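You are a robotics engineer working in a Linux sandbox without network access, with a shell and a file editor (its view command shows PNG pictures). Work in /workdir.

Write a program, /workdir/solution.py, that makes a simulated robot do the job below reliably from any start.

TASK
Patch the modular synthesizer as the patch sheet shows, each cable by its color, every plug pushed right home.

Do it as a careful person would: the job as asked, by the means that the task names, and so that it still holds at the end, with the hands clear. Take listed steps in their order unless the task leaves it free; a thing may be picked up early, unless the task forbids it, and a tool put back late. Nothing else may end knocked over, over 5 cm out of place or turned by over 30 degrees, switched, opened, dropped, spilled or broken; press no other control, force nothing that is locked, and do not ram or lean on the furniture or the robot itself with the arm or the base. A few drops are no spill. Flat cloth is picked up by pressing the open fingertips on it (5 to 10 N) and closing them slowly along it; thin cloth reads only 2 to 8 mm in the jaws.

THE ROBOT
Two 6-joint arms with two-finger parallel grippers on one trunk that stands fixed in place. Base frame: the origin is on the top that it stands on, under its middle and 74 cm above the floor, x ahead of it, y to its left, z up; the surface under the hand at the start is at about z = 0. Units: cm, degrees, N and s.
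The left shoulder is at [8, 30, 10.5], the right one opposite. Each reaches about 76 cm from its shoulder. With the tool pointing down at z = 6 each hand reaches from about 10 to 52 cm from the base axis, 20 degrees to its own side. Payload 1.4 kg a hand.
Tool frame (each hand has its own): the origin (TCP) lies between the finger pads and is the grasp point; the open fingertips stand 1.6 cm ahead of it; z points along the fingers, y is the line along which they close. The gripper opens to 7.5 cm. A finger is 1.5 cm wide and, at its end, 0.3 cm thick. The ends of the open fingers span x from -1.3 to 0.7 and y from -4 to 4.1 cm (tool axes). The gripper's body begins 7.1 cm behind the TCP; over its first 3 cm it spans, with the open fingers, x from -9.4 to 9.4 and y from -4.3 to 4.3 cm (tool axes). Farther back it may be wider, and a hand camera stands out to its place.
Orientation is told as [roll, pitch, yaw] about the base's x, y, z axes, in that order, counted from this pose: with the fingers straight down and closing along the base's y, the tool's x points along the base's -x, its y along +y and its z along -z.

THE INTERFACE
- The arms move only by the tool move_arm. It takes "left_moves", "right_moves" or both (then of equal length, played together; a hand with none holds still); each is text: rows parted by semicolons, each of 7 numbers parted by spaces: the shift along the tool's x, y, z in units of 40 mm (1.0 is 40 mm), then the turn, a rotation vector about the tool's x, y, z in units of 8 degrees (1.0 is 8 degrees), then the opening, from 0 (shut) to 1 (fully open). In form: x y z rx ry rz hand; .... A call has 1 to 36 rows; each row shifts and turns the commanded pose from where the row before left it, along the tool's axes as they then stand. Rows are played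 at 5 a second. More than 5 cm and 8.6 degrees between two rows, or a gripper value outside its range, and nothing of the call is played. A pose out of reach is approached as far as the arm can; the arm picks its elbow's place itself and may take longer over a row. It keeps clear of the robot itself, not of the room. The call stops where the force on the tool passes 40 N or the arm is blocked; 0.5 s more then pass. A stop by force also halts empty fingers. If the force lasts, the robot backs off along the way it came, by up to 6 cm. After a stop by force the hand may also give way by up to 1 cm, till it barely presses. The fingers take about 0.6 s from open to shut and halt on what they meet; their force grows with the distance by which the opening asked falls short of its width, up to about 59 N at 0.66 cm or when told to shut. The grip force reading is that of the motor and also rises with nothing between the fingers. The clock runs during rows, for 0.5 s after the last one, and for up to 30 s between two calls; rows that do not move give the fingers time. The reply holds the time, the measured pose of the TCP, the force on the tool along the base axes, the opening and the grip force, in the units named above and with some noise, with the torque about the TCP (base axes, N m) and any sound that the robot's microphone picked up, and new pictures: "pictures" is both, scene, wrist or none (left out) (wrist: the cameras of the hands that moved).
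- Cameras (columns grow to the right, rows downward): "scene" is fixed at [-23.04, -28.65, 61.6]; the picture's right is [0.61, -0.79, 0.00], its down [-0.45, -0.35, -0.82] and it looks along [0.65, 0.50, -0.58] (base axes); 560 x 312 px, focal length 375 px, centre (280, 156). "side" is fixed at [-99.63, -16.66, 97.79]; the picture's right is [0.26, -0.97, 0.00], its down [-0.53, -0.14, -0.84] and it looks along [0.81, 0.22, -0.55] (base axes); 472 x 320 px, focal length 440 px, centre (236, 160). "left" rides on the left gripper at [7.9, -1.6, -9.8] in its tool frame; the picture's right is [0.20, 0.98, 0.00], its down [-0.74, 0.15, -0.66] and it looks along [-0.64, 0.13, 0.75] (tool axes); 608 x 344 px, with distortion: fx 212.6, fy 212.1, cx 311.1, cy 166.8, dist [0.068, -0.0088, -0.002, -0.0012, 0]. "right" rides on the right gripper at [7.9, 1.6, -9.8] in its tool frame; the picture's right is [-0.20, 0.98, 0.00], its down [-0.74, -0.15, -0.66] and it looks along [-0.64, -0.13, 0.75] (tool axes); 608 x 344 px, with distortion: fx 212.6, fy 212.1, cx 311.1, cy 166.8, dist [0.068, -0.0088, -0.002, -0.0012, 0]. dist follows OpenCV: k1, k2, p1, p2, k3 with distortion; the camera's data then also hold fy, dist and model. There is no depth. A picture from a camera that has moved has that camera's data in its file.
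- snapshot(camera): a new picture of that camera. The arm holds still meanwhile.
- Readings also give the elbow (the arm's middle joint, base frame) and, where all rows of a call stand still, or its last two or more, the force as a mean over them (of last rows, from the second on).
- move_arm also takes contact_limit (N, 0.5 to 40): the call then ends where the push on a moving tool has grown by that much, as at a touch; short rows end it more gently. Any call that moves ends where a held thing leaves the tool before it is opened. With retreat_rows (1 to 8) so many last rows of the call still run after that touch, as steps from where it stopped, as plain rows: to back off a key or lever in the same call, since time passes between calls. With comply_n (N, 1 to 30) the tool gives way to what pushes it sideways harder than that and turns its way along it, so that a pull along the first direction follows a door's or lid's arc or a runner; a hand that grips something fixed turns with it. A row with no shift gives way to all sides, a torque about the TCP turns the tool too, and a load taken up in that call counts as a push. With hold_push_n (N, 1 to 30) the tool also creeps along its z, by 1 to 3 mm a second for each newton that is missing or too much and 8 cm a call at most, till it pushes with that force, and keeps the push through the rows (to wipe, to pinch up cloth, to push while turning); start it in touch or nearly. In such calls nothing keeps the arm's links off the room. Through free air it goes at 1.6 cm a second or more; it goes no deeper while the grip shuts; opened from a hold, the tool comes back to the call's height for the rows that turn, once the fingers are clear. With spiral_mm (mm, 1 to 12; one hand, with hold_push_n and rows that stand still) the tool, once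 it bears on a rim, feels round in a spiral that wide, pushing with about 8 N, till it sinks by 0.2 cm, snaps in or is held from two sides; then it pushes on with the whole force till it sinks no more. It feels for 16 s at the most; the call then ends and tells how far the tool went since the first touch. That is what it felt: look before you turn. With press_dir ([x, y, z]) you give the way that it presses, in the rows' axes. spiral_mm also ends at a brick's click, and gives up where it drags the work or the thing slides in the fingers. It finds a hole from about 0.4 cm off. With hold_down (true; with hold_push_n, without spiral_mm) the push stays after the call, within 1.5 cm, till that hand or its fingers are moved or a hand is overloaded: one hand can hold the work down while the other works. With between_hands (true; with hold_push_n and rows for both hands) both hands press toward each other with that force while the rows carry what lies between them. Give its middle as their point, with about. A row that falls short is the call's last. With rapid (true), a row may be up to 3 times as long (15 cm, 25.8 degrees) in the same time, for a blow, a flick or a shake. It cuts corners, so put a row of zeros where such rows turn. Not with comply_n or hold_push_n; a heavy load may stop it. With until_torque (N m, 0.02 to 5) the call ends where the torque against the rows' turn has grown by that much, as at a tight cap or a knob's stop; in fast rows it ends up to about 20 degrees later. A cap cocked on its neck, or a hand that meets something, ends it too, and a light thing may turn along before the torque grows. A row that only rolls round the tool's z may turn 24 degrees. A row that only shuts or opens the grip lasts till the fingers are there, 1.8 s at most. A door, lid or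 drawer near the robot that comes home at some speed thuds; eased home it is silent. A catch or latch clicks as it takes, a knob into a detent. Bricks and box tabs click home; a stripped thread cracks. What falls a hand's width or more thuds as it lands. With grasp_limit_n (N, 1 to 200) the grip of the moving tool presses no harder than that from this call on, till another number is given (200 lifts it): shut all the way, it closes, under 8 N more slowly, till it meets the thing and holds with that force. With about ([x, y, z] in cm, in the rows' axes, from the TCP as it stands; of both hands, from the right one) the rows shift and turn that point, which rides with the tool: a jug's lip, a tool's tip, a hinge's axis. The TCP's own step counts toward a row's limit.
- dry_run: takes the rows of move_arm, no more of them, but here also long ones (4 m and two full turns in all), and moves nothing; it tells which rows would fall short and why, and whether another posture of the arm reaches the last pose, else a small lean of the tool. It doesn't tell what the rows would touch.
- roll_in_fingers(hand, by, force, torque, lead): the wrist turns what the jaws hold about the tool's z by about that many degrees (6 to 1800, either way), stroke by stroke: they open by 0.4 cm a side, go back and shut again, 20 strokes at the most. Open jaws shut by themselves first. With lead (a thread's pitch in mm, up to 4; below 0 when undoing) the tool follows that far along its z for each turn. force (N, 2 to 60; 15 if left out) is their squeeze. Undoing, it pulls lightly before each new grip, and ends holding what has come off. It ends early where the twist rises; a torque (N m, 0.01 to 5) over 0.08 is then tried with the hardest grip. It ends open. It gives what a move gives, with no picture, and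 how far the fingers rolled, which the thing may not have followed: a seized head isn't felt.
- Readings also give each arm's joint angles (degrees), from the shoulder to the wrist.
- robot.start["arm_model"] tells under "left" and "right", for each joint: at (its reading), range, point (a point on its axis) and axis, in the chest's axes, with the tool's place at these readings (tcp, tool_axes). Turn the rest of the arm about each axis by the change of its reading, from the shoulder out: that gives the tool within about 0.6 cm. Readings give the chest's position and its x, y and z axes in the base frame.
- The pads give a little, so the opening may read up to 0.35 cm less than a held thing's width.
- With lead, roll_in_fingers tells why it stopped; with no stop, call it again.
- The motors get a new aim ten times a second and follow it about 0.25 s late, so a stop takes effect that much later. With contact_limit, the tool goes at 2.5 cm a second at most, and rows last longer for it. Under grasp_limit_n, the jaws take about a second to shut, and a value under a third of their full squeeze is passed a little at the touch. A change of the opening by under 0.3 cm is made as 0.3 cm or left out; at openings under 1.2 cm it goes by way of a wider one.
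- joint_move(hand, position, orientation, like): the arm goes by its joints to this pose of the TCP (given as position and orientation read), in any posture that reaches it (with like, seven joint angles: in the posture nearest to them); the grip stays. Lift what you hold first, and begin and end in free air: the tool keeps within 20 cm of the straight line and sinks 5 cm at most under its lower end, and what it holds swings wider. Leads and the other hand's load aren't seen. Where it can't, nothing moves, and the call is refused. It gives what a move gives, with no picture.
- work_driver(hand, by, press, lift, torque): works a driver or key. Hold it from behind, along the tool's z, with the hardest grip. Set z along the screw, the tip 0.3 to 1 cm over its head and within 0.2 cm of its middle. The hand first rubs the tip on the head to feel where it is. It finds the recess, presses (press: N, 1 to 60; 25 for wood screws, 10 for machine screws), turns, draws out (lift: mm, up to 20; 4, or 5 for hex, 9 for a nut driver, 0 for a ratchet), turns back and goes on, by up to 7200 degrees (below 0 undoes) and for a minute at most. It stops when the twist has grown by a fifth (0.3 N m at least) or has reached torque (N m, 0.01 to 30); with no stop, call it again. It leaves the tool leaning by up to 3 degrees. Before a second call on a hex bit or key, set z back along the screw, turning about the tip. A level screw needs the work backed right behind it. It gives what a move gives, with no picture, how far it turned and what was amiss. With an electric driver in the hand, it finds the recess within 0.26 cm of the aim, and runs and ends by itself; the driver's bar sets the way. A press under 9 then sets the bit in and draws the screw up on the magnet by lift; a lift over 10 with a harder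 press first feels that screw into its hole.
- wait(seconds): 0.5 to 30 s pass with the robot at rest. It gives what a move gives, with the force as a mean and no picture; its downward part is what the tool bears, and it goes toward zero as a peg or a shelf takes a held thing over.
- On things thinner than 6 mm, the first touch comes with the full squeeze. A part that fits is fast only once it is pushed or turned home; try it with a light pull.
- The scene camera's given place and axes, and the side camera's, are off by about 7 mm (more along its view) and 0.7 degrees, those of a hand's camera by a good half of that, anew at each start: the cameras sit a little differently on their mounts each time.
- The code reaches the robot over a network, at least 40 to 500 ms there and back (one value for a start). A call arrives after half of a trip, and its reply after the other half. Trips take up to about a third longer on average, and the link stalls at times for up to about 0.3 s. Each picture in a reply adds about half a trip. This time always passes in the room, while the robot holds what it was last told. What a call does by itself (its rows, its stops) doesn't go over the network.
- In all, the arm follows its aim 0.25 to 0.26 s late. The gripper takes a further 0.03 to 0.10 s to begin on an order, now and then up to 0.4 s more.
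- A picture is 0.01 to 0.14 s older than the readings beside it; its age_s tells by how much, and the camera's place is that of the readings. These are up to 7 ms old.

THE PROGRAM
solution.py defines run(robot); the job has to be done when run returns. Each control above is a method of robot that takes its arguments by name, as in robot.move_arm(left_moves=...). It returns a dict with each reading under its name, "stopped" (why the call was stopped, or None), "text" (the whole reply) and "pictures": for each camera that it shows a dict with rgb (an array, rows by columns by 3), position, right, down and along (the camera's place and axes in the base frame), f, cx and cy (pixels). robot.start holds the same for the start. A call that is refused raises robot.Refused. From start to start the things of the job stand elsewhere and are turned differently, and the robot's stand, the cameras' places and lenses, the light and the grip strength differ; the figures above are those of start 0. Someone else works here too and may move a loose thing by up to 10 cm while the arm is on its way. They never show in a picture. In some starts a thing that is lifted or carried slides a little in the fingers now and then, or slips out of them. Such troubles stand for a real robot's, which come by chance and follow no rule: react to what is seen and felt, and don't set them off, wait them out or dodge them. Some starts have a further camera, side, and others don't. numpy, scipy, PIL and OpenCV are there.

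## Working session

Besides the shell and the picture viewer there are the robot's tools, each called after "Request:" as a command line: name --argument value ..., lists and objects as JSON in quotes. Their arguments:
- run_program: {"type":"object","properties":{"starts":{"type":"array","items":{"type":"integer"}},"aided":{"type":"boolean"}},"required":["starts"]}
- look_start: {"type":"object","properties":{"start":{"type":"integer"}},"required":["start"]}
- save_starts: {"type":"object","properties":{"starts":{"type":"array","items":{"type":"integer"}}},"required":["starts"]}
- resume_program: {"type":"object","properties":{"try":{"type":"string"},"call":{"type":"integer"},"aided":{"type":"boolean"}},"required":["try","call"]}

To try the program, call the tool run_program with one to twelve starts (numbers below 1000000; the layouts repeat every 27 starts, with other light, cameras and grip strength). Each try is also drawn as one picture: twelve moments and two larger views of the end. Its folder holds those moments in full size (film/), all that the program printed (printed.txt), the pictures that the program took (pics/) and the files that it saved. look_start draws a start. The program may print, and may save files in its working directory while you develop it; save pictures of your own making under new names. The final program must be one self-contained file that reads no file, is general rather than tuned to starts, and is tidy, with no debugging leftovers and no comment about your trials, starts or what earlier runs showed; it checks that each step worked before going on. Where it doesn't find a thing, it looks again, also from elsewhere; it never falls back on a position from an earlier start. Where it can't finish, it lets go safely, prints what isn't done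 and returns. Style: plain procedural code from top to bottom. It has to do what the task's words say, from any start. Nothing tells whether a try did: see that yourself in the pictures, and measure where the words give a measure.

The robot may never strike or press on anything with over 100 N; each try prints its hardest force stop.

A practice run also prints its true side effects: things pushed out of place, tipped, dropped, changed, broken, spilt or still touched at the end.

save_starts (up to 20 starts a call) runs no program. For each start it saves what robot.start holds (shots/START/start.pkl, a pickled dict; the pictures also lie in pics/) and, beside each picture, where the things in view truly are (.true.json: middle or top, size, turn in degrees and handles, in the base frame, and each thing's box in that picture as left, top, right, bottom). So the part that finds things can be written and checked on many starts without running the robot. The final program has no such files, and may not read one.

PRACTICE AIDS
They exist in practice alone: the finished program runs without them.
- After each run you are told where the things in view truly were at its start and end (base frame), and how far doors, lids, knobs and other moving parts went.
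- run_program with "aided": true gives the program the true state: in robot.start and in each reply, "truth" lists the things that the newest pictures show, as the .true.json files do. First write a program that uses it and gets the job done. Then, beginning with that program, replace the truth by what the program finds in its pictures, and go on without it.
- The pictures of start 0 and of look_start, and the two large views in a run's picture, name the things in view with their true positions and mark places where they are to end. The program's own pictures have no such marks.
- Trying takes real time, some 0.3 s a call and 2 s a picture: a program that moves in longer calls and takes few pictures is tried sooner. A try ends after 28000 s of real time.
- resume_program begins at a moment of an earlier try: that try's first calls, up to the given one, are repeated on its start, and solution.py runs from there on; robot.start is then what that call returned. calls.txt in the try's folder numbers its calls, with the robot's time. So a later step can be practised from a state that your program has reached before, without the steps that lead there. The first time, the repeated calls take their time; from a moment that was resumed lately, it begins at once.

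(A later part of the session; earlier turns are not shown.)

```bash
cd /workdir && cat src/a_head.py src/b_kin.py src/c_cam.py
```

```text
"""Patches the modular synthesizer as its patch sheet shows. Units: cm, degrees, N."""
import math
from contextlib import suppress
from functools import lru_cache
from itertools import product
from types import SimpleNamespace

import cv2
import numpy as np
from scipy.optimize import least_squares
from scipy.sparse.csgraph import dijkstra
from scipy.spatial.transform import Rotation

# What is known of the room, and of each arm, as the job goes on.
world = SimpleNamespace()
LEFT, RIGHT = ARMS = SimpleNamespace(name="left", side=1), SimpleNamespace(name="right", side=-1)

# ---------------------------------------------------------------- geometry

UP = np.array([0.0, 0.0, 1.0])
TOOL_DOWN = np.diag([-1.0, 1.0, -1.0])


def unit(v):
    v = np.asarray(v, float)
    return v / np.maximum(np.linalg.norm(v, axis=-1, keepdims=True), 1e-12)


def turn(vector):
    """Rotation matrix of a rotation vector in degrees."""
    return cv2.Rodrigues(np.radians(np.asarray(vector, float)))[0]


def turn_of(matrix):
    return Rotation.from_matrix(matrix).as_rotvec(degrees=True)


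def about_axis(axis, degrees):
    """Rotation matrices about x, y or z (0, 1, 2) for any array of angles."""
    cos, sin = np.cos(np.radians(degrees)), np.sin(np.radians(degrees))
    a, b = (axis + 1) % 3, (axis + 2) % 3
    matrix = np.zeros(np.shape(degrees) + (3, 3))
    matrix[..., axis, axis] = 1
    matrix[..., a, a] = matrix[..., b, b] = cos
    matrix[..., b, a], matrix[..., a, b] = sin, -sin
    return matrix


def heading(azimuth):
    return about_axis(2, azimuth)[..., 0]


def azimuth_of(v):
    return math.degrees(math.atan2(v[1], v[0]))


def angle_between(a, b):
    return np.degrees(np.arccos(np.clip((unit(a) * unit(b)).sum(-1), -1, 1)))


def length(v):
    return np.linalg.norm(v, axis=-1)


def grid(*choices):
    """Every combination of the choices, as one array for each."""
    return [a.ravel() for a in np.meshgrid(*(np.asarray(c, float) for c in choices), indexing="ij")]


# ---------------------------------------------------------------- kinematics
# Joints: base yaw, shoulder, elbow, wrist pitch, wrist side (0 is straight), roll.

JOINT_AXIS = (2, 1, 1, 1, 0, 2)
LINKS = np.array([[2, 0, 0], [0, 0, 26.4], [-6, 0, 24.5], [0, 0, 7.4], [0, 0, 0], [4.4, 0, 16.63]])
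LINK_WEIGHT = np.array([0, 12, 9, 4.5, 4, 7.5])  # N
LINK_MIDDLE = np.array([[0, 0, 0], [0, 0, -13], [0, 0, -12], [-3, 0, -1], [0, 0, 3], [-3.5, 0, -9]])
JOINT_LOW = np.array([-148, -55, 16, -88, -80, -118.0])
JOINT_HIGH = np.array([148, 110, 160, 88, 80, 118.0])
STIFFNESS = np.radians([80, 80, 80, 10, 10, 10])  # N m per degree


def chain(arm, q):
    """The end and the axes of each link, for one set of joint angles or many."""
    place, axes, places, frames = arm.base, arm.axes, [], []
    for j in range(6):
        axes = axes @ about_axis(JOINT_AXIS[j], q[..., j])
        place = place + axes @ LINKS[j]
        places.append(place)
        frames.append(axes)
    return np.stack(places, -2), np.stack(frames, -3)


def tool_pose(arm, q):
    places, frames = chain(arm, q)
    return places[..., 5, :], frames[..., 5, :, :]


def joints_of(arm, p, R):
    """Joint angles for one tool pose or many; out of reach, the elbow comes out below its range."""
    wrist = (p - R @ LINKS[5] - arm.base) @ arm.axes
    yaw = np.arctan2(wrist[..., 1], wrist[..., 0])
    local = about_axis(2, -np.degrees(yaw)) @ arm.axes.T @ R
    side = np.arcsin(np.clip(-local[..., 1, 2], -1, 1))
    pitch = np.arctan2(local[..., 0, 2], local[..., 2, 2]) % (2 * np.pi)
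    roll = np.arctan2(local[..., 1, 0], local[..., 1, 1])
    out = length(wrist[..., :2]) - LINKS[0, 0] - LINKS[3, 2] * np.sin(pitch)
    up = wrist[..., 2] - LINKS[3, 2] * np.cos(pitch)
    upper, fore = length(LINKS[1]), length(LINKS[2])
    bend = np.arccos(np.clip((out ** 2 + up ** 2 - upper ** 2 - fore ** 2) / (2 * upper * fore), -1, 1))
    shoulder = np.arctan2(out, up) - np.arctan2(fore * np.sin(bend), upper + fore * np.cos(bend))
    elbow = bend + math.atan2(-LINKS[2, 0], LINKS[2, 2])
    return np.degrees(np.stack([yaw, shoulder, elbow, pitch - shoulder - elbow, side, roll], -1))


def joint_room(q):
    return np.minimum(q - JOINT_LOW, JOINT_HIGH - q).min(-1)


def joint_lines(arm, q):
    """A point on each joint's axis, the axis, and the links' ends and frames."""
    places, frames = chain(arm, q)
    points = places - np.einsum("...jab,jb->...ja", frames, LINKS)
    axes = np.stack([frames[..., j, :, JOINT_AXIS[j]] for j in range(6)], -2)
    return points, axes, places, frames


def joint_torques(arm, q, point, force):
    """The joints' torques (N m) that exert a force at a point of the hand."""
    points, axes, _, _ = joint_lines(arm, q)
    return (np.cross(point[..., None, :] - points, force) * axes).sum(-1) / 100


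def gravity_torques(arm, q):
    points, axes, places, frames = joint_lines(arm, q)
    middles = places + np.einsum("jab,jb->ja", frames, LINK_MIDDLE)
    levers = np.array([LINK_WEIGHT[j:] @ (middles[j:] - points[j]) for j in range(6)])
    return (np.cross(levers, -UP) * axes).sum(-1) / 100


def pointing(azimuth, tilt, roll=0.0):
    """Tool axes with the fingers tilted from straight down towards an azimuth; roll 0 has the camera underneath."""
    return about_axis(2, azimuth) @ about_axis(1, -np.asarray(tilt)) @ TOOL_DOWN @ about_axis(2, roll)


# ---------------------------------------------------------------- cameras

def view_of(name, picture):
    lens = (picture["f"], picture.get("fy", picture["f"]), picture["cx"], picture["cy"],
            tuple(np.asarray(picture.get("dist", np.zeros(5)), float)))
    axes = np.column_stack([picture["right"], picture["down"], picture["along"]])
    rgb = np.ascontiguousarray(picture["rgb"], np.uint8)
    return {"name": name, "rgb": rgb, "grey": rgb.astype(np.float32).mean(2), "lens": lens,
            "p": np.array(picture["position"], float), "R": Rotation.from_matrix(axes).as_matrix(),
            "free": np.ones(rgb.shape[:2], np.uint8)}


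def project(view, points):
    """Pixels of points; those behind or far beside the camera get -1000."""
    fx, fy, cx, cy, (k1, k2, p1, p2, k3) = view["lens"]
    local = (np.asarray(points, float) - view["p"]) @ view["R"]
    depth = np.maximum(local[..., 2], 1e-3)
    x, y = local[..., 0] / depth, local[..., 1] / depth
    r2 = x * x + y * y
    radial = 1 + r2 * (k1 + r2 * (k2 + r2 * k3))
    pixels = np.stack([cx + fx * (x * radial + 2 * p1 * x * y + p2 * (r2 + 2 * x * x)),
                       cy + fy * (y * radial + p1 * (r2 + 2 * y * y) + 2 * p2 * x * y)], -1)
    pixels[r2 > 4.5] = -1000
    return pixels


def undistort(lens, pixels):
    fx, fy, cx, cy, dist = lens
    matrix = np.array([[fx, 0, cx], [0, fy, cy], [0, 0, 1.0]])
    flat = cv2.undistortPoints(np.asarray(pixels, float).reshape(-1, 1, 2), matrix, np.array(dist))
    return np.column_stack([flat[:, 0], np.ones(len(flat))]).reshape(*np.shape(pixels)[:-1], 3)


def rays(view, pixels):
    return unit(undistort(view["lens"], pixels) @ view["R"].T)


@lru_cache(maxsize=8)
def ray_table(lens, shape, fine):
    rows, columns = (np.mgrid[:shape[0] * fine, :shape[1] * fine] + 0.5) / fine - 0.5
    return undistort(lens, np.stack([columns, rows], -1)).astype(np.float32)


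def sample(image, pixels, border=0):
    pixels = np.asarray(pixels, np.float32)
    values = cv2.remap(image, pixels.reshape(-1, pixels.shape[-2], 2), None, cv2.INTER_LINEAR, borderValue=border)
    return values.reshape(pixels.shape[:-1] + image.shape[2:])


def blur(image, sigma):
    return cv2.GaussianBlur(image, (0, 0), sigma)


def moved(view, change):
    """The view shifted by change[:3] and turned by change[3:]."""
    return dict(view, p=view["p"] + change[:3], R=turn(change[3:]) @ view["R"])
```

```bash
cd /workdir && cat src/d_panel.py src/e_room.py
```

```text
# ---------------------------------------------------------------- the panel
# Panel axes: u along the row of modules, v towards the knobs, from the middle of the face.

MODULES = ("SEQUENCER", "OSCILLATOR", "FILTER", "ENVELOPE", "AMPLIFIER")
MODULE_WIDTH = 7.62
PANEL_HEIGHT = 5.0
ROW_V = {"out": -4.2, "in": -0.3}
JACK_UV = {(row, column): np.array([(column // 2 - 2) * MODULE_WIDTH + (1.8 if column % 2 else -1.8), v])
           for row, v in ROW_V.items() for column in range(10)}
ART_SPAN = np.array([22.0, 8.0])
ART_STEP = 0.04


@lru_cache(maxsize=1)
def panel_art():
    """The panel's face as a grey picture, u to the right and v downwards."""
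    u, v = np.meshgrid(*(np.arange(-s, s + 1e-6, ART_STEP) for s in ART_SPAN))
    across = np.abs((u + 2.5 * MODULE_WIDTH) % MODULE_WIDTH - MODULE_WIDTH / 2)
    beside = np.abs(across - 1.8)
    art = np.full(u.shape, 165, np.float32)
    art[(across < 3.42) & (v > -5.7) & (v < -2.22)] = 45
    art[(beside < 1.15) & (np.abs(v + 3.0) < 0.3)] = 90
    art[(beside < 1.15) & (np.abs(v - 0.87) < 0.28)] = 125
    art[(across < 2.7) & (np.abs(v - 2.45) < 0.35)] = 115
    for row in ROW_V.values():
        art[np.hypot(beside, v - row) < 0.57] = 115
        art[np.hypot(beside, v - row) < 0.2] = 8
    art[np.hypot(across - 3.41, np.abs(v) - 6.07) < 0.22] = 100
    art[np.hypot(beside, v - 5.0) < 0.85] = 20
    art[across > 3.78] = 70
    art[np.abs(u) > 2.5 * MODULE_WIDTH] = 50
    art[v < -6.43] = 25
    art[v > 6.43] = 90
    return blur(art, 0.8)


def on_plane(plane, uv):
    """Base-frame points of (u, v) on a plane, given as its origin and axes."""
    return plane[0] + np.asarray(uv) @ plane[1][:, :2].T


def level_plane(x, y, yaw):
    return np.array([x, y, PANEL_HEIGHT]), turn([0, 0, yaw])


def contrast(image, valid, sigma):
    """Brighter or darker than the surroundings, from -1 to 1; 0 where nothing is seen."""
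    level = np.log(image + 12) * valid
    return np.tanh((level - blur(level, sigma) / (blur(valid, sigma) + 1e-3)) / 0.3) * valid


def flattened(view, plane, span, step):
    """The contrast picture of a plane as the view shows it."""
    u, v = np.meshgrid(*(np.arange(-s, s + 1e-6, step) for s in span))
    pixels = project(view, on_plane(plane, np.stack([u, v], -1)))
    scale = step * view["lens"][0] / np.linalg.norm(plane[0] - view["p"])
    valid = (sample(view["free"].astype(np.float32), pixels) > 0.99).astype(np.float32)
    return contrast(sample(blur(view["grey"], max(0.3, 0.35 * scale)), pixels), valid, 1.5 / step)


@lru_cache(maxsize=4)
def panel_pattern(step):
    u, v = np.meshgrid(*(np.arange(-s, s + 1e-6, step) for s in ART_SPAN))
    art = sample(blur(panel_art(), 0.45 * step / ART_STEP), (np.stack([u, v], -1) + ART_SPAN) / ART_STEP)
    return contrast(art, np.ones_like(art), 1.5 / step) * (v < 4.0)


def best_shift(view, plane, reach, step=0.25):
    """How well, and at what shift within reach, the panel's pattern matches on a plane."""
    pattern = panel_pattern(step)
    scores = cv2.matchTemplate(flattened(view, plane, ART_SPAN + reach, step), pattern, cv2.TM_CCORR)
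    _, best, _, where = cv2.minMaxLoc(scores)
    return best / float((pattern * pattern).sum()), np.array(where) * step - reach


def rendered_panel(view, plane):
    shape = view["grey"].shape
    local = ray_table(view["lens"], shape, 2) @ (view["R"].T @ plane[1]).astype(np.float32)
    eye = ((view["p"] - plane[0]) @ plane[1]).astype(np.float32)
    uv = eye[:2] + local[..., :2] * (eye[2] / np.maximum(-local[..., 2:], 1e-3))
    art = sample(panel_art(), np.clip((uv + ART_SPAN) / ART_STEP, -5, 5000), 60)
    return blur(cv2.resize(art, shape[::-1], interpolation=cv2.INTER_AREA), 0.7)


def peak(scores):
    """Height and sub-pixel place of the best score, or None if it lies on the border."""
    _, best, _, (x, y) = cv2.minMaxLoc(scores)
    if not (0 < x < scores.shape[1] - 1 and 0 < y < scores.shape[0] - 1):
        return None
    offsets = [(a - c) / (2 * min(a - 2 * best + c, -1e-6))
               for a, c in (scores[y, [x - 1, x + 1]], scores[[y - 1, y + 1], x])]
    return best, np.array([x, y]) + offsets


def panel_marks(view, plane, reach, size):
    """Pairs of points on the plane and the pixels where the view shows them."""
    borders = [((k - 2.5) * MODULE_WIDTH, v) for k in range(6) for v in (-5.9, -2.2)]
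    marks = np.array([*JACK_UV.values(), *borders])
    expected = rendered_panel(view, plane)
    corners = project(view, on_plane(plane, marks[:, None] + size * np.array([[1, 0], [0, 1], [-1, 0], [0, -1]])))
    points = on_plane(plane, marks)
    height, width = expected.shape
    found = []
    for point, pixel, box in zip(points, project(view, points), corners):
        x, y = np.round(pixel).astype(int)
        w, h = np.clip(np.ptp(box, axis=0) / 2, 4, 30).astype(int)
        left, right, top, bottom = max(x - w, reach), min(x + w + 1, width - reach), max(y - h, reach), min(y + h + 1, height - reach)
        if right - left < 1.6 * w or bottom - top < 1.6 * h or view["free"][top:bottom, left:right].mean() < 0.9:
            continue
        window = view["grey"][top - reach:bottom + reach, left - reach:right + reach]
        match = peak(cv2.matchTemplate(window, expected[top:bottom, left:right], cv2.TM_CCOEFF_NORMED))
        if match and match[0] > 0.7:
            found.append((point, pixel + match[1] - reach))
    return np.array([f[0] for f in found]), np.array([f[1] for f in found])


def fit_view(view, points, pixels, doubt, slack):
    """Moves the camera, within about doubt (cm, degrees), so that points fall on pixels."""
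    weights = np.repeat(1 / np.array(doubt), 3)

    def misfit(change):
        errors = project(moved(view, change), points) - pixels
        size = np.linalg.norm(errors, axis=1, keepdims=True) / slack + 1e-9
        return np.r_[(errors / slack * np.sqrt(np.log1p(size ** 2)) / size).ravel() * 2, change * weights]

    result = moved(view, least_squares(misfit, np.zeros(6), method="lm", max_nfev=200).x)
    return result, np.linalg.norm(project(result, points) - pixels, axis=1)


def register(view, plane, doubt):
    """The view with its camera's place corrected against the panel, or None."""
    fitted = view
    if doubt[1] > 2:
        trials = [moved(view, np.r_[0, 0, 0, a, b, c]) for a in (-5, 0, 5) for b in (-5, 0, 5) for c in (-4, 0, 4)]
        matches = [best_shift(trial, plane, 5.0) for trial in trials]
        index = max(range(len(trials)), key=lambda i: matches[i][0])
        fitted = moved(trials[index], np.r_[-plane[1][:, :2] @ matches[index][1], 0, 0, 0])
    for reach, size, slack in ((12, 1.8, 3.0), (6, 1.2, 1.2), (3, 0.85, 0.5), (2, 0.85, 0.4)):
        points, pixels = panel_marks(fitted, plane, reach, size)
        if len(points) >= 4:
            fitted, errors = fit_view(fitted, points, pixels, doubt, slack)
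    if len(points) < 7 or (errors < 0.7).sum() < max(7, 0.6 * len(points)):
        return None
    return dict(fitted, marks=(((points - plane[0]) @ plane[1])[errors < 0.7, :2], pixels[errors < 0.7]))


# ---------------------------------------------------------------- keeping clear of things

# A finger's sections in tool axes: z, the x of its rear edge, its thickness.
FINGER = ((1.55, -0.65, 0.25), (0.7, -1.5, 0.4), (-0.3, -2.3, 0.55), (-1.4, -3.1, 0.75), (-3.2, -4.3, 1.55), (-5.3, -5.5, 2.4))
FINGER_FRONT = 0.35
FULL_GAP = 7.5
# Balls around the arm's links: the link, a place in its axes counted from its end, a radius with some to spare.
ARM_BALLS = np.array([(1, 0, 0, -13, 5), (1, 0, 0, 0, 5.5), (2, 0, 0, -24, 5), (2, 0, 0, -16, 4.5), (2, 0, 0, -8, 4.5),
                      (2, 0, 0, 0, 5), (3, -5.5, 0, 0, 4.2), (3, 0, 0, 0, 4.2)])


def other(arm):
    return RIGHT if arm is LEFT else LEFT


@lru_cache(maxsize=128)
def hand_balls(side, gap):
    """Balls (x, y, z, radius) in tool axes that stand for the fingers, and those for the rest of the hand."""
    fingers = [(x, sign * (gap + thick) / 2, z - min(thick / 2, 0.2), thick / 2) for z, rear, thick in FINGER
               for x in (FINGER_FRONT - thick / 2, rear + thick / 2) for sign in (1, -1)]
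    fingers += [(-9.3, y, -5.5, 0.8) for y in (-3.6, 0, 3.6)]
    body = [(x, y, -8.3, 2.1) for x in (-7.6, -4.2, -0.8) for y in (-2.7, 0, 2.7)] + [(-4.4, 0, -12.3, 3.8)]
    camera = [(x, -1.6 * side * x / 8.5, -10.9, r) for x, r in ((1.5, 1.1), (3.5, 1.1), (5.5, 1.1), (8.5, 2.0))]
    return np.array(fingers), np.array(body + camera)


def robot_balls(arm, q, gap):
    """Centres and radii of the balls of the fingers, the hand and the arm, in this order."""
    places, frames = chain(arm, q)
    own = np.vstack(hand_balls(arm.side, round(gap, 1)))
    links = ARM_BALLS[:, 0].astype(int)
    on_hand = places[..., 5:, :] + own[:, :3] @ np.swapaxes(frames[..., 5, :, :], -1, -2)
    on_arm = places[..., links, :] + np.einsum("...kab,kb->...ka", frames[..., links, :, :], ARM_BALLS[:, 1:4])
    return np.float32(np.concatenate([on_hand, on_arm], -2)), np.float32(np.r_[own[:, 3], ARM_BALLS[:, 4]])


def box_distance(local, low, high):
    excess = [np.maximum(low[k] - local[..., k], local[..., k] - high[k]) for k in range(3)]
    outside = np.sqrt(sum(np.maximum(e, 0) ** 2 for e in excess))
    return outside + np.minimum(np.maximum(np.maximum(excess[0], excess[1]), excess[2]), 0)


def rod_distance(points, start, end):
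    offsets, way = points - np.float32(start), np.float32(end) - np.float32(start)
    along, span = offsets @ way, float(way @ way) + 1e-9
    share = np.clip(along / span, 0, 1)
    return np.sqrt(np.maximum(np.einsum("...a,...a", offsets, offsets) - share * (2 * along - share * span), 0))


def in_axes(plane, points):
    return (points - np.float32(plane[0])) @ np.float32(plane[1])


def synth_distance(points):
    local = in_axes(world.panel, points)
    case = box_distance(local, (-20.3, -6.8, -9), (20.3, 6.8, 0))
    return np.minimum(case, box_distance(local, (-18, 4.1, -9), (18, 5.9, 1.5)))


def floor_under(points):
    """The height of what lies below points: the panel or the table."""
    return PANEL_HEIGHT * (np.abs(in_axes(world.panel, points)[..., :2]) < (20.3, 6.8)).all(-1)


def room_distance(points, wall):
    """Distance to the synthesizer, the sheet and the wall behind it, and the robot's pole."""
    local = in_axes(world.room, points)
    leaning = in_axes(((0, 7.5, -PANEL_HEIGHT), about_axis(0, -31)), local)
    return np.minimum.reduce([synth_distance(points), wall - local[..., 1],
                              box_distance(leaning, (-28, 0, -10), (28, 30, 32)),
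                              rod_distance(points, (0, 0, 0), (0, 0, 7)) - 5.2,
                              rod_distance(points, (0, 0, 7), (-13, 0, 60)) - 3.5])


def arm_rods(arm):
    """An arm as obstacles for the other, generously."""
    places, frames = chain(arm, arm.q)
    tool = places[5] + np.array([[-1, 0, -1], [-4.4, 0, -8], [8.5, 0, -10.7]]) @ frames[5].T
    return [(arm.base * [1, 1, 0], arm.base, 7), (places[0], places[1], 7), (places[1], places[2], 9),
            (places[2], tool[1], 10), (tool[1], tool[0], 7.5), (tool[1], tool[2], 4)]


def jack_place(jack):
    return on_plane(world.panel, JACK_UV[jack])


def standing_rods(skip=None):
    """The plugs that stand in their jacks, as obstacles."""
    return [(jack_place(jack), jack_place(jack) + UP * 3.4, 0.6) for jack in world.filled if jack != skip]


def clearance(arm, q, gap, rods, floor=None):
    """The least distance of the arm to the room and to rods, for one posture or many; the fingers may touch a given floor."""
    centres, radii = robot_balls(arm, q, gap)
    raised, fingers = centres.copy(), slice(len(hand_balls(1, 1)[0]))
    if floor is not None:
        raised[..., fingers, 2] = np.maximum(raised[..., fingers, 2], floor + radii[fingers] + (1.2 if floor else 3))
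    distance = np.minimum(room_distance(raised, arm.wall), raised[..., 2])
    for start, end, radius in rods:
        distance = np.minimum(distance, rod_distance(centres, start, end) - radius)
    hand = slice(0, -len(ARM_BALLS))
    own_base = rod_distance(centres[..., hand, :], arm.base * [1, 1, 0], arm.base + UP * 3) - 7 - radii[hand]
    wrist_out = ((centres[..., -1, :] - arm.base) * heading(q[..., 0])).sum(-1) - 4
    return np.minimum.reduce([(distance - radii).min(-1), own_base.min(-1), wrist_out])


def among_cords(arm, q):
    """How deep the hand is where cords lie or arch over the panel, or how far it hoists or strains the cable it holds."""
    p = tool_pose(arm, q)[0]
    depth = 10 - p[..., 2] if arm.held is None else np.abs(p[..., 2] - 13) - 3
    if world.filled:
        depth = np.maximum(depth, -box_distance(in_axes(world.panel, p), (-27, -16, -20), (27, 14, 18 if arm.held is None else 8)))
    for jack in (jack for jack, colour in world.filled.items() if arm.held is not None and colour == arm.colour):
        depth = np.maximum(depth, 5 * (length(p - jack_place(jack)) - 24))
    return np.maximum(depth, 0)


def effort(a, b):
    """The rows that a joint move takes, roughly."""
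    return length((b - a) * [0.22, 0.2, 0.17, 0.12, 0.12, 0.12])


def between(a, b, count):
    return a + (b - a) * np.linspace(0, 1, count + 1)[1:, None]


def waypoints(arm, ends):
    """Postures that a way between two ends might lead through."""
    p, R = tool_pose(arm, ends)
    inward = unit((arm.base - p) * [1, 1, 0])
    raised = [joints_of(arm, p + UP * up + inward * back, R) for up, back in ((6, 0), (12, 0), (12, 8), (20, 4), (6, 10))]
    tucked = [ends * [1, 0, 0, 0, 0.5, 0.5] + [0, *bend, 0, 0] for bend in ((-15, 85, 75), (-35, 110, 60), (0, 60, 75))]
    strewn = world.dice.uniform(ends.min(0) - 35, ends.max(0) + 35, (30, 6))
    return np.clip(np.vstack([*raised, *tucked, strewn]), JOINT_LOW + 4, JOINT_HIGH - 4)


def plan_path(arm, start, goal):
    """Postures that lead from start to goal clear of everything and, where it can be done, of the cords."""
    ends, rods = np.array([start, goal]), standing_rods() + arm_rods(other(arm))
    margins = np.minimum(clearance(arm, ends, arm.width, rods) - 0.4, 2.5)
    vias = waypoints(arm, ends)
    nodes = np.vstack([ends, vias[clearance(arm, vias, arm.width, rods) > 2.5]])
    steps = effort(nodes[:, None], nodes)
    sweep = nodes[:, None, None] + (nodes - nodes[:, None])[:, :, None] * np.linspace(0.1, 0.9, 5)[:, None]
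    costs = steps * (1 + 0.35 * among_cords(arm, sweep).mean(-1)) + 1.5
    checked = set()
    while True:
        total, after = dijkstra(costs, indices=1, return_predecessors=True)
        if np.isinf(total[0]):
            return None
        route = [0]
        while route[-1] != 1:
            route.append(after[route[-1]])
        unchecked = [edge for edge in zip(route, route[1:]) if edge not in checked]
        if not unchecked:
            return list(nodes[route[1:]])
        a, b = unchecked[0]
        checked.add((a, b))
        path = between(nodes[a], nodes[b], int(steps[a, b] * 2.5) + 2)
        wanted = np.minimum(margins[:, None] + 0.3 * effort(ends[:, None], path), 2.5).min(0)
        if (clearance(arm, path, arm.width, rods) < wanted).any():
            costs[a, b] = costs[b, a] = 0
```

```bash
cd /workdir && cat src/f_calib.py src/g_move.py src/h_look.py
```

```text
# ---------------------------------------------------------------- calibration
# A Kalman filter holds the panel's x, y and yaw and, for each arm, how the truth differs from the readings: for each
# joint an offset, its give under load, its backlash and a passing error; then the camera's mount and the arm's base.

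PASSING = np.array([0.1, 0.1, 0.12, 0.25, 0.25, 0.25])
ARM_GUESS = np.r_[[0] * 6, 0, 0.02, 0.04, 0.16, 0.3, 0.1, 0.13, 0, 0, 0.2, 0.13, 0.13, [0] * 17]
ARM_DOUBT = np.r_[1, 1, 1, 3, 2, 2.5, 0.01, 0.03, 0.04, 0.1, 0.3, 0.2, [0.08] * 6, PASSING, [0.25] * 3, [0.3] * 3,
                  1.2, 1.2, 0.3, 0.6, 0.6]
JOINT_PART, PASSING_PART, MOUNT_PART, BASE_PART = slice(0, 24), slice(18, 24), slice(24, 30), slice(30, 35)


def set_state(state):
    world.state = state
    world.panel = level_plane(*state[:3])
    for arm in ARMS:
        mount, base = state[arm.states[MOUNT_PART]], state[arm.states[BASE_PART]]
        arm.base, arm.axes = arm.drawn.base + base[:3], turn([*base[3:], 0])
        arm.mount = arm.drawn.mount[0] + mount[:3], turn(mount[3:]) @ arm.drawn.mount[1]


def joint_terms(arm, q, way):
    load = gravity_torques(arm, q)
    return np.hstack([np.eye(6), np.diag(load), np.diag(np.clip(load / 0.15 - way, -1, 1)), np.eye(6)])


def true_joints(arm):
    return arm.q + joint_terms(arm, arm.q, arm.way) @ world.state[arm.states[JOINT_PART]]


def as_read(arm, q):
    """The readings at which the arm, coming from where it is, has a true posture."""
    way = np.clip(arm.way + (q - true_joints(arm)) / 0.08, -1, 1)
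    return q - joint_terms(arm, q + arm.q - true_joints(arm), way) @ world.state[arm.states[JOINT_PART]]


def true_pose(arm):
    return tool_pose(arm, true_joints(arm))


def hand_camera(arm):
    p, R = true_pose(arm)
    return {"p": p + R @ arm.mount[0], "R": R @ arm.mount[1]}


def forget_passing(arm, travelled):
    kept, fresh = np.ones(len(world.state)), np.zeros(len(world.state))
    kept[arm.states[PASSING_PART]] = np.exp(-travelled / 8 - travelled.sum() / 60 - 0.01)
    fresh[arm.states[PASSING_PART]] = PASSING ** 2
    world.doubt = world.doubt * np.outer(kept, kept) + np.diag(fresh * (1 - kept ** 2))
    world.state = world.state * kept


def learn_from(arm, view):
    """Updates the filter with the panel's marks in a hand camera's view."""
    uv, pixels = view["marks"]
    prior = world.state
    probed = np.r_[0:3, arm.states[:6], arm.states[MOUNT_PART], arm.states[BASE_PART]]
    spread = np.eye(len(prior))[probed]
    spread[3:9, arm.states[JOINT_PART]] = joint_terms(arm, arm.q, arm.way)

    def expected(state):
        set_state(state)
        return project(dict(view, **hand_camera(arm)), on_plane(world.panel, uv)).ravel()

    state = prior
    for _ in range(2):
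        now = expected(state)
        slopes = np.column_stack([expected(state + step) - now for step in np.eye(len(prior))[probed] * 0.01]) @ spread / 0.01
        gain = np.linalg.solve(slopes @ world.doubt @ slopes.T + 0.4 ** 2 * np.eye(len(now)), slopes @ world.doubt).T
        state = prior + gain @ (pixels.ravel() - now + slopes @ (state - prior))
    set_state(state)
    world.doubt = world.doubt - gain @ slopes @ world.doubt
    world.doubt = (world.doubt + world.doubt.T) / 2


# ---------------------------------------------------------------- moving

FRICTION = np.array([0.35, 1.3, 1.1, 1.35, 1.1, 1.1])  # degrees by which a joint trails its aim, to begin with
FINE = np.array([0.06, 0.06, 0.08, 0.12, 0.12, 0.3])  # degrees within which a joint counts as there


def take_reply(reply):
    world.reply = reply
    world.snapped |= "snap" in str(reply.get("heard"))
    for arm in ARMS:
        R = Rotation.from_euler("xyz", reply[f"{arm.name}_orientation"], degrees=True).as_matrix() @ TOOL_DOWN
        q = joints_of(arm.drawn, np.array(reply[f"{arm.name}_position"], float), R)
        if arm.q is not None:
            forget_passing(arm, np.maximum(np.abs(q - arm.q) - 0.1, 0))
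        arm.q, arm.width = q, reply[f"{arm.name}_grip_width"]


def rows_between(arm, a, b, speed):
    """Postures from a to b, close enough for one row each."""
    count = 1
    while True:
        path = between(a, b, count)
        p, R = tool_pose(arm, np.vstack([a, path]))
        turned = length(turn_of(np.swapaxes(R[:-1], 1, 2) @ R[1:]))
        excess = max(length(np.diff(p, axis=0)).max() / 4.6, turned.max() / 8.2) / speed
        if excess <= 1:
            return list(path)
        count = max(count + 1, int(count * excess))


def play(arm, aims, speed=1.0, picture=False):
    """Commands the joints through aims; tells whether all of it was played."""
    aims = [arm.aim, *np.clip(aims, JOINT_LOW - [0, 25, 0, 0, 6, 0], JOINT_HIGH + [0, 0, 0, 0, 6, 0])]
    path = [q for a, b in zip(aims, aims[1:]) for q in rows_between(arm, a, b, speed)]
    while path:
        part, path = path[:36], path[36:]
        p, R = tool_pose(arm, np.array([arm.aim, *part]))
        shifts = np.einsum("nab,na->nb", R[:-1], np.diff(p, axis=0)) / 4
        turns = turn_of(np.swapaxes(R[:-1], 1, 2) @ R[1:]) / 8
        rows = "; ".join(" ".join(f"{x:.5f}" for x in (*s, *t, arm.gap / FULL_GAP)) for s, t in zip(shifts, turns))
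        reply = world.robot.move_arm(**{f"{arm.name}_moves": rows}, pictures="wrist" if picture and not path else "none")
        take_reply(reply)
        arm.aim = part[-1]
        if reply["stopped"] or "out of reach" in reply["text"]:
            arm.aim, arm.in_step = arm.q, False
            return False
    return True


def get_in_step(arm):
    """After a stop the robot's commanded pose isn't known exactly; a joint move sets it anew."""
    if arm.in_step:
        return
    q = np.clip(arm.q, JOINT_LOW + 1, JOINT_HIGH - 1)
    p, R = tool_pose(arm.drawn, q)
    orientation = Rotation.from_matrix(R @ TOOL_DOWN).as_euler("xyz", degrees=True)
    try:
        take_reply(world.robot.joint_move(hand=arm.name, position=p.tolist(), orientation=orientation.tolist(),
                                          like=list(world.reply[f"{arm.name}_joint angles"])))
        arm.aim, arm.in_step = q, True
    except world.robot.Refused:
        pass


def at_ease(arm, q):
    """The aim at which the joints stay at the readings q."""
    return q + arm.lag.mean(0)


def follow(arm, path, speed=1.0, picture=False, learn=True):
    """Leads the joints' readings along path, with each aim ahead by what the joint's friction takes."""
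    start, at, way, aims = arm.q, arm.q, np.zeros(6), [at_ease(arm, arm.q)]
    for q in path:
        moving = np.abs(q - at) > FINE
        way = np.where(moving, np.sign(q - at), way)
        lag = np.where(way > 0, arm.lag[1], arm.lag[0])
        if np.abs(q - at).max() > 4:
            aims.append(np.where(moving, at + lag, aims[-1]))
        aims.append(np.where(moving, q + lag, aims[-1]))
        arm.way = np.clip(arm.way + np.where(moving, q - at, 0) / 0.15, -1, 1)
        at = np.where(moving, q, at)
    if not play(arm, [*aims[1:], aims[-1], aims[-1], at_ease(arm, path[-1])], speed, picture):
        raise RuntimeError("the arm was stopped")
    if learn:
        stuck = np.abs(arm.q - start) < np.minimum(FINE, np.abs(at - start) / 2)
        change = 0.7 * np.clip(at - arm.q + 0.1 * way * stuck, -0.5, 0.5)
        arm.lag = np.clip(arm.lag + change * [way < 0, way > 0], [-2.5 * FRICTION, -FRICTION], [FRICTION, 2.5 * FRICTION])


def line_to(arm, p, R):
    """Readings along the straight way of the tool from where it is to a true pose."""
    here, axes = true_pose(arm)
    swing = turn_of(R @ axes.T)
    shares = between(0, 1, int(max(length(p - here) / 1.2, length(swing) / 4)) + 1)
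    path = joints_of(arm, here + (p - here) * shares, np.array([turn(swing * s) for s in shares]) @ axes)
    if joint_room(path[-1]) < -1:
        raise RuntimeError("a pose is out of reach")
    return [as_read(arm, q) for q in path]


def reach(arm, p, R):
    """Brings the tool to a true pose, even against the pull of a cord."""
    path = line_to(arm, p, R)
    follow(arm, path, speed=0.35)
    for _ in range(3):
        if length(true_pose(arm)[0] - p) > 0.25:
            behind = np.clip(path[-1] - arm.q, -2 * FRICTION, 2 * FRICTION) * [1, 0.5, 0.5, 1, 1, 1]
            loosen = np.sign(behind) * (np.abs(behind) > FINE) * np.ptp(arm.lag, axis=0) / 2
            play(arm, [arm.aim + behind + loosen] * 3 + [arm.aim + behind])


def joint_ways(arm, point):
    """How a point of the hand moves for each degree of each joint."""
    points, axes, _, _ = joint_lines(arm, true_joints(arm))
    return np.radians(np.cross(axes, point - points))


def nudge(arm, point, shift):
    """Shifts a point of the hand a little, by the three joints that do it most finely."""
    joints = [1, 3, 4]
    ways = joint_ways(arm, point)[joints]
    change = np.zeros(6)
    change[joints] = np.linalg.solve(ways @ ways.T + 1e-4 * np.eye(3), ways @ shift)
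    follow(arm, [as_read(arm, true_joints(arm) + change)])


def press(arm, point, steps):
    """Bears on something with a point of the hand, by aiming the soft joints beyond where they can get.

    Each step lowers the point by the shoulder and strokes it sideways by the base joint (cm); it pushes down and ahead (N).
    """
    sideways, downward = joint_ways(arm, point)[:2]
    ahead, aims = np.cross(true_pose(arm)[1][:, 1], UP), []
    for sink, stroke, push, lean in steps:
        turns = np.array([stroke / length(sideways), sink / -downward[2], 0, 0, 0, 0])
        torques = joint_torques(arm, true_joints(arm), point, np.sign(stroke) * unit(sideways) - push * UP + lean * ahead)
        aims.append(at_ease(arm, arm.q) + turns + np.sign(turns) * np.ptp(arm.lag, axis=0) / 2 + torques / STIFFNESS)
    return play(arm, aims)


def relax(arm, picture=False):
    play(arm, [at_ease(arm, arm.q)] * 2, picture=picture)


def way_out(R):
    """The direction, upwards for the most part, in which open fingers leave a plug."""
    return unit(UP - R[..., 1] * R[..., 2, 1, None] - 0.4 * R[..., 2])


def withdraw(arm, distance):
    """Lifts the hand, if need be drawing it in as well."""
    get_in_step(arm)
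    p, R = true_pose(arm)
    ends = p + distance * unit(way_out(R) + np.array([0, 0.5, 1, -0.5])[:, None] * unit((arm.base - p) * [1, 1, 0]))
    best = np.argmax(np.minimum(joint_room(joints_of(arm, ends, R)), 1))
    follow(arm, line_to(arm, ends[best], R), speed=0.45, learn=False)


def grip(arm, gap, picture=False):
    arm.gap = gap
    play(arm, [arm.aim], picture=picture)


def travel(arm, goals, picture=False):
    """Goes through free air to the first of the true postures that there is a way to, and returns its index."""
    get_in_step(arm)
    for index, goal in enumerate(goals):
        path = plan_path(arm, true_joints(arm), goal)
        if path:
            follow(arm, [as_read(arm, q) for q in path], picture=picture)
            return index
    raise RuntimeError("found no free way")


def park(arm):
    """Folds an arm away from the work."""
    yaw, shoulder, elbow, pitch = grid(np.arange(-75, 91, 15) * arm.side, (-45, -25), (80, 95, 110), (55, 80))
    q = np.column_stack([yaw, shoulder, elbow, pitch, 0 * yaw, 0 * yaw])
    away = np.minimum(length((tool_pose(arm, q)[0] - on_plane(world.panel, (0, -15)))[:, :2]), 60)
    cramped = np.maximum(4 - clearance(arm, q, arm.width, arm_rods(other(arm))), 0)
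    travel(arm, q[np.argsort(10 * cramped + among_cords(arm, q) + 0.4 * effort(q, arm.q) - away)[:60]])
    arm.parked = True


def take_turn(arm):
    """Only one arm works at a time."""
    if not other(arm).parked:
        park(other(arm))
    arm.parked = False


# ---------------------------------------------------------------- looking

def hand_outline(arm, view):
    """Where in its own camera's picture the hand is not."""
    own = dict(view, p=arm.mount[0], R=arm.mount[1])
    free = np.ones(view["grey"].shape, np.uint8)
    shapes = [[(x, y, z) for x in (-4, 1.2) for y in np.linspace(-4.7, 4.7, 7) for z in (-6.0, -8.5)]]
    for sign, pair in product((1, -1), zip(FINGER, FINGER[1:] + ((-6.9, -5.5, 2.4),))):
        shapes.append([(x, sign * (arm.width / 2 + y), z) for z, rear, thick in pair for x in (FINGER_FRONT, rear) for y in (0, thick)])
    for shape in shapes:
        cv2.fillConvexPoly(free, cv2.convexHull(np.round(project(own, shape)).astype(np.int32)), 0)
    return cv2.erode(free, np.ones((3, 3), np.uint8))


def snapshot(name):
    return view_of(name, world.robot.snapshot(camera=name)["pictures"][name])


def hand_view(arm):
    """What the hand's camera shows now, from where the filter believes it to be."""
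    picture = world.reply["pictures"].get(arm.name)
    view = dict(view_of(arm.name, picture) if picture else snapshot(arm.name), **hand_camera(arm))
    return dict(view, free=hand_outline(arm, view))


def see(arm):
    """The hand camera's view; where it shows the panel, the calibration is brought up to date with it."""
    view = hand_view(arm)
    fitted = register(view, world.panel, (0.5, 1.0) if arm.calibrated else (3, 5))
    if fitted is None:
        return view
    learn_from(arm, fitted)
    arm.calibrated = True
    return dict(fitted, **hand_camera(arm))


def find_panel(view):
    """How well the panel matches where it matches best, all over the table, and its x, y and yaw there."""
    matches = [(*best_shift(view, level_plane(45, -8, yaw), 35, 0.5), yaw) for yaw in range(-165, -14, 3)]
    score, shift, yaw = max(matches, key=lambda match: match[0])
    return score, np.r_[on_plane(level_plane(45, -8, yaw), shift)[:2], yaw]


def look_postures(arm, target, distances, elevations):
    """Postures, and the camera's places, from which it has the target in the free part of its picture."""
    bearing = azimuth_of(target - arm.base)
    distance, elevation, azimuth, spin = grid(distances, elevations, bearing + np.arange(0, 360, 30), np.arange(0, 360, 30))
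    sight = pointing(azimuth, 90 - elevation, spin)
    R = sight @ about_axis(1, 20)
    place = target - sight[..., 2] * distance[:, None]
    q = joints_of(arm, place - R @ arm.mount[0], R)
    fit = np.flatnonzero(joint_room(q) > 8)
    fit = fit[clearance(arm, q[fit], arm.width, standing_rods()) > 3]
    return q[fit], place[fit]


def look_at(arm, spot, distances, elevations, earlier=(), facing=()):
    """A view of a spot; if it can be done, from another side than the earlier views, and facing one of some azimuths."""
    take_turn(arm)
    q, places = look_postures(arm, spot, distances, elevations)
    cost = 0.3 * effort(q, arm.q) + among_cords(arm, q) + 30 * behind_synth(spot + UP, places) + 0.4 * length(places - spot)
    for view in earlier:
        cost += 0.5 * np.maximum(40 - angle_between(places - spot, view["p"] - spot), 0)
    if len(facing):
        cost += 0.3 * angle_between((spot - places)[:, None] * [1, 1, 0], heading(np.array(facing))).min(1)
    travel(arm, q[np.argsort(cost)[:12]], picture=True)
    return see(arm)


def calibrate(arm):
    """Shows the panel to an arm's camera from several sides."""
    views = []
    for u in (0, -6, 6, 0, -6, 6, 0):
        distances, elevations = ((22, 28, 36), (35, 50, 70)) if arm.calibrated else ((32, 38, 44), (50, 65))
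        views.append(look_at(arm, on_plane(world.panel, (u, -2)), distances, elevations, views))
        if sum("marks" in view for view in views) == 3:
            return
    raise RuntimeError("the panel is not to be seen")


def pin_panel():
    """Takes the panel's place as given from now on, so that places once measured stay true."""
    shared = world.doubt[:, :3]
    world.doubt = world.doubt - shared @ np.linalg.solve(shared[:3] + 1e-4 * np.eye(3), shared.T)
```

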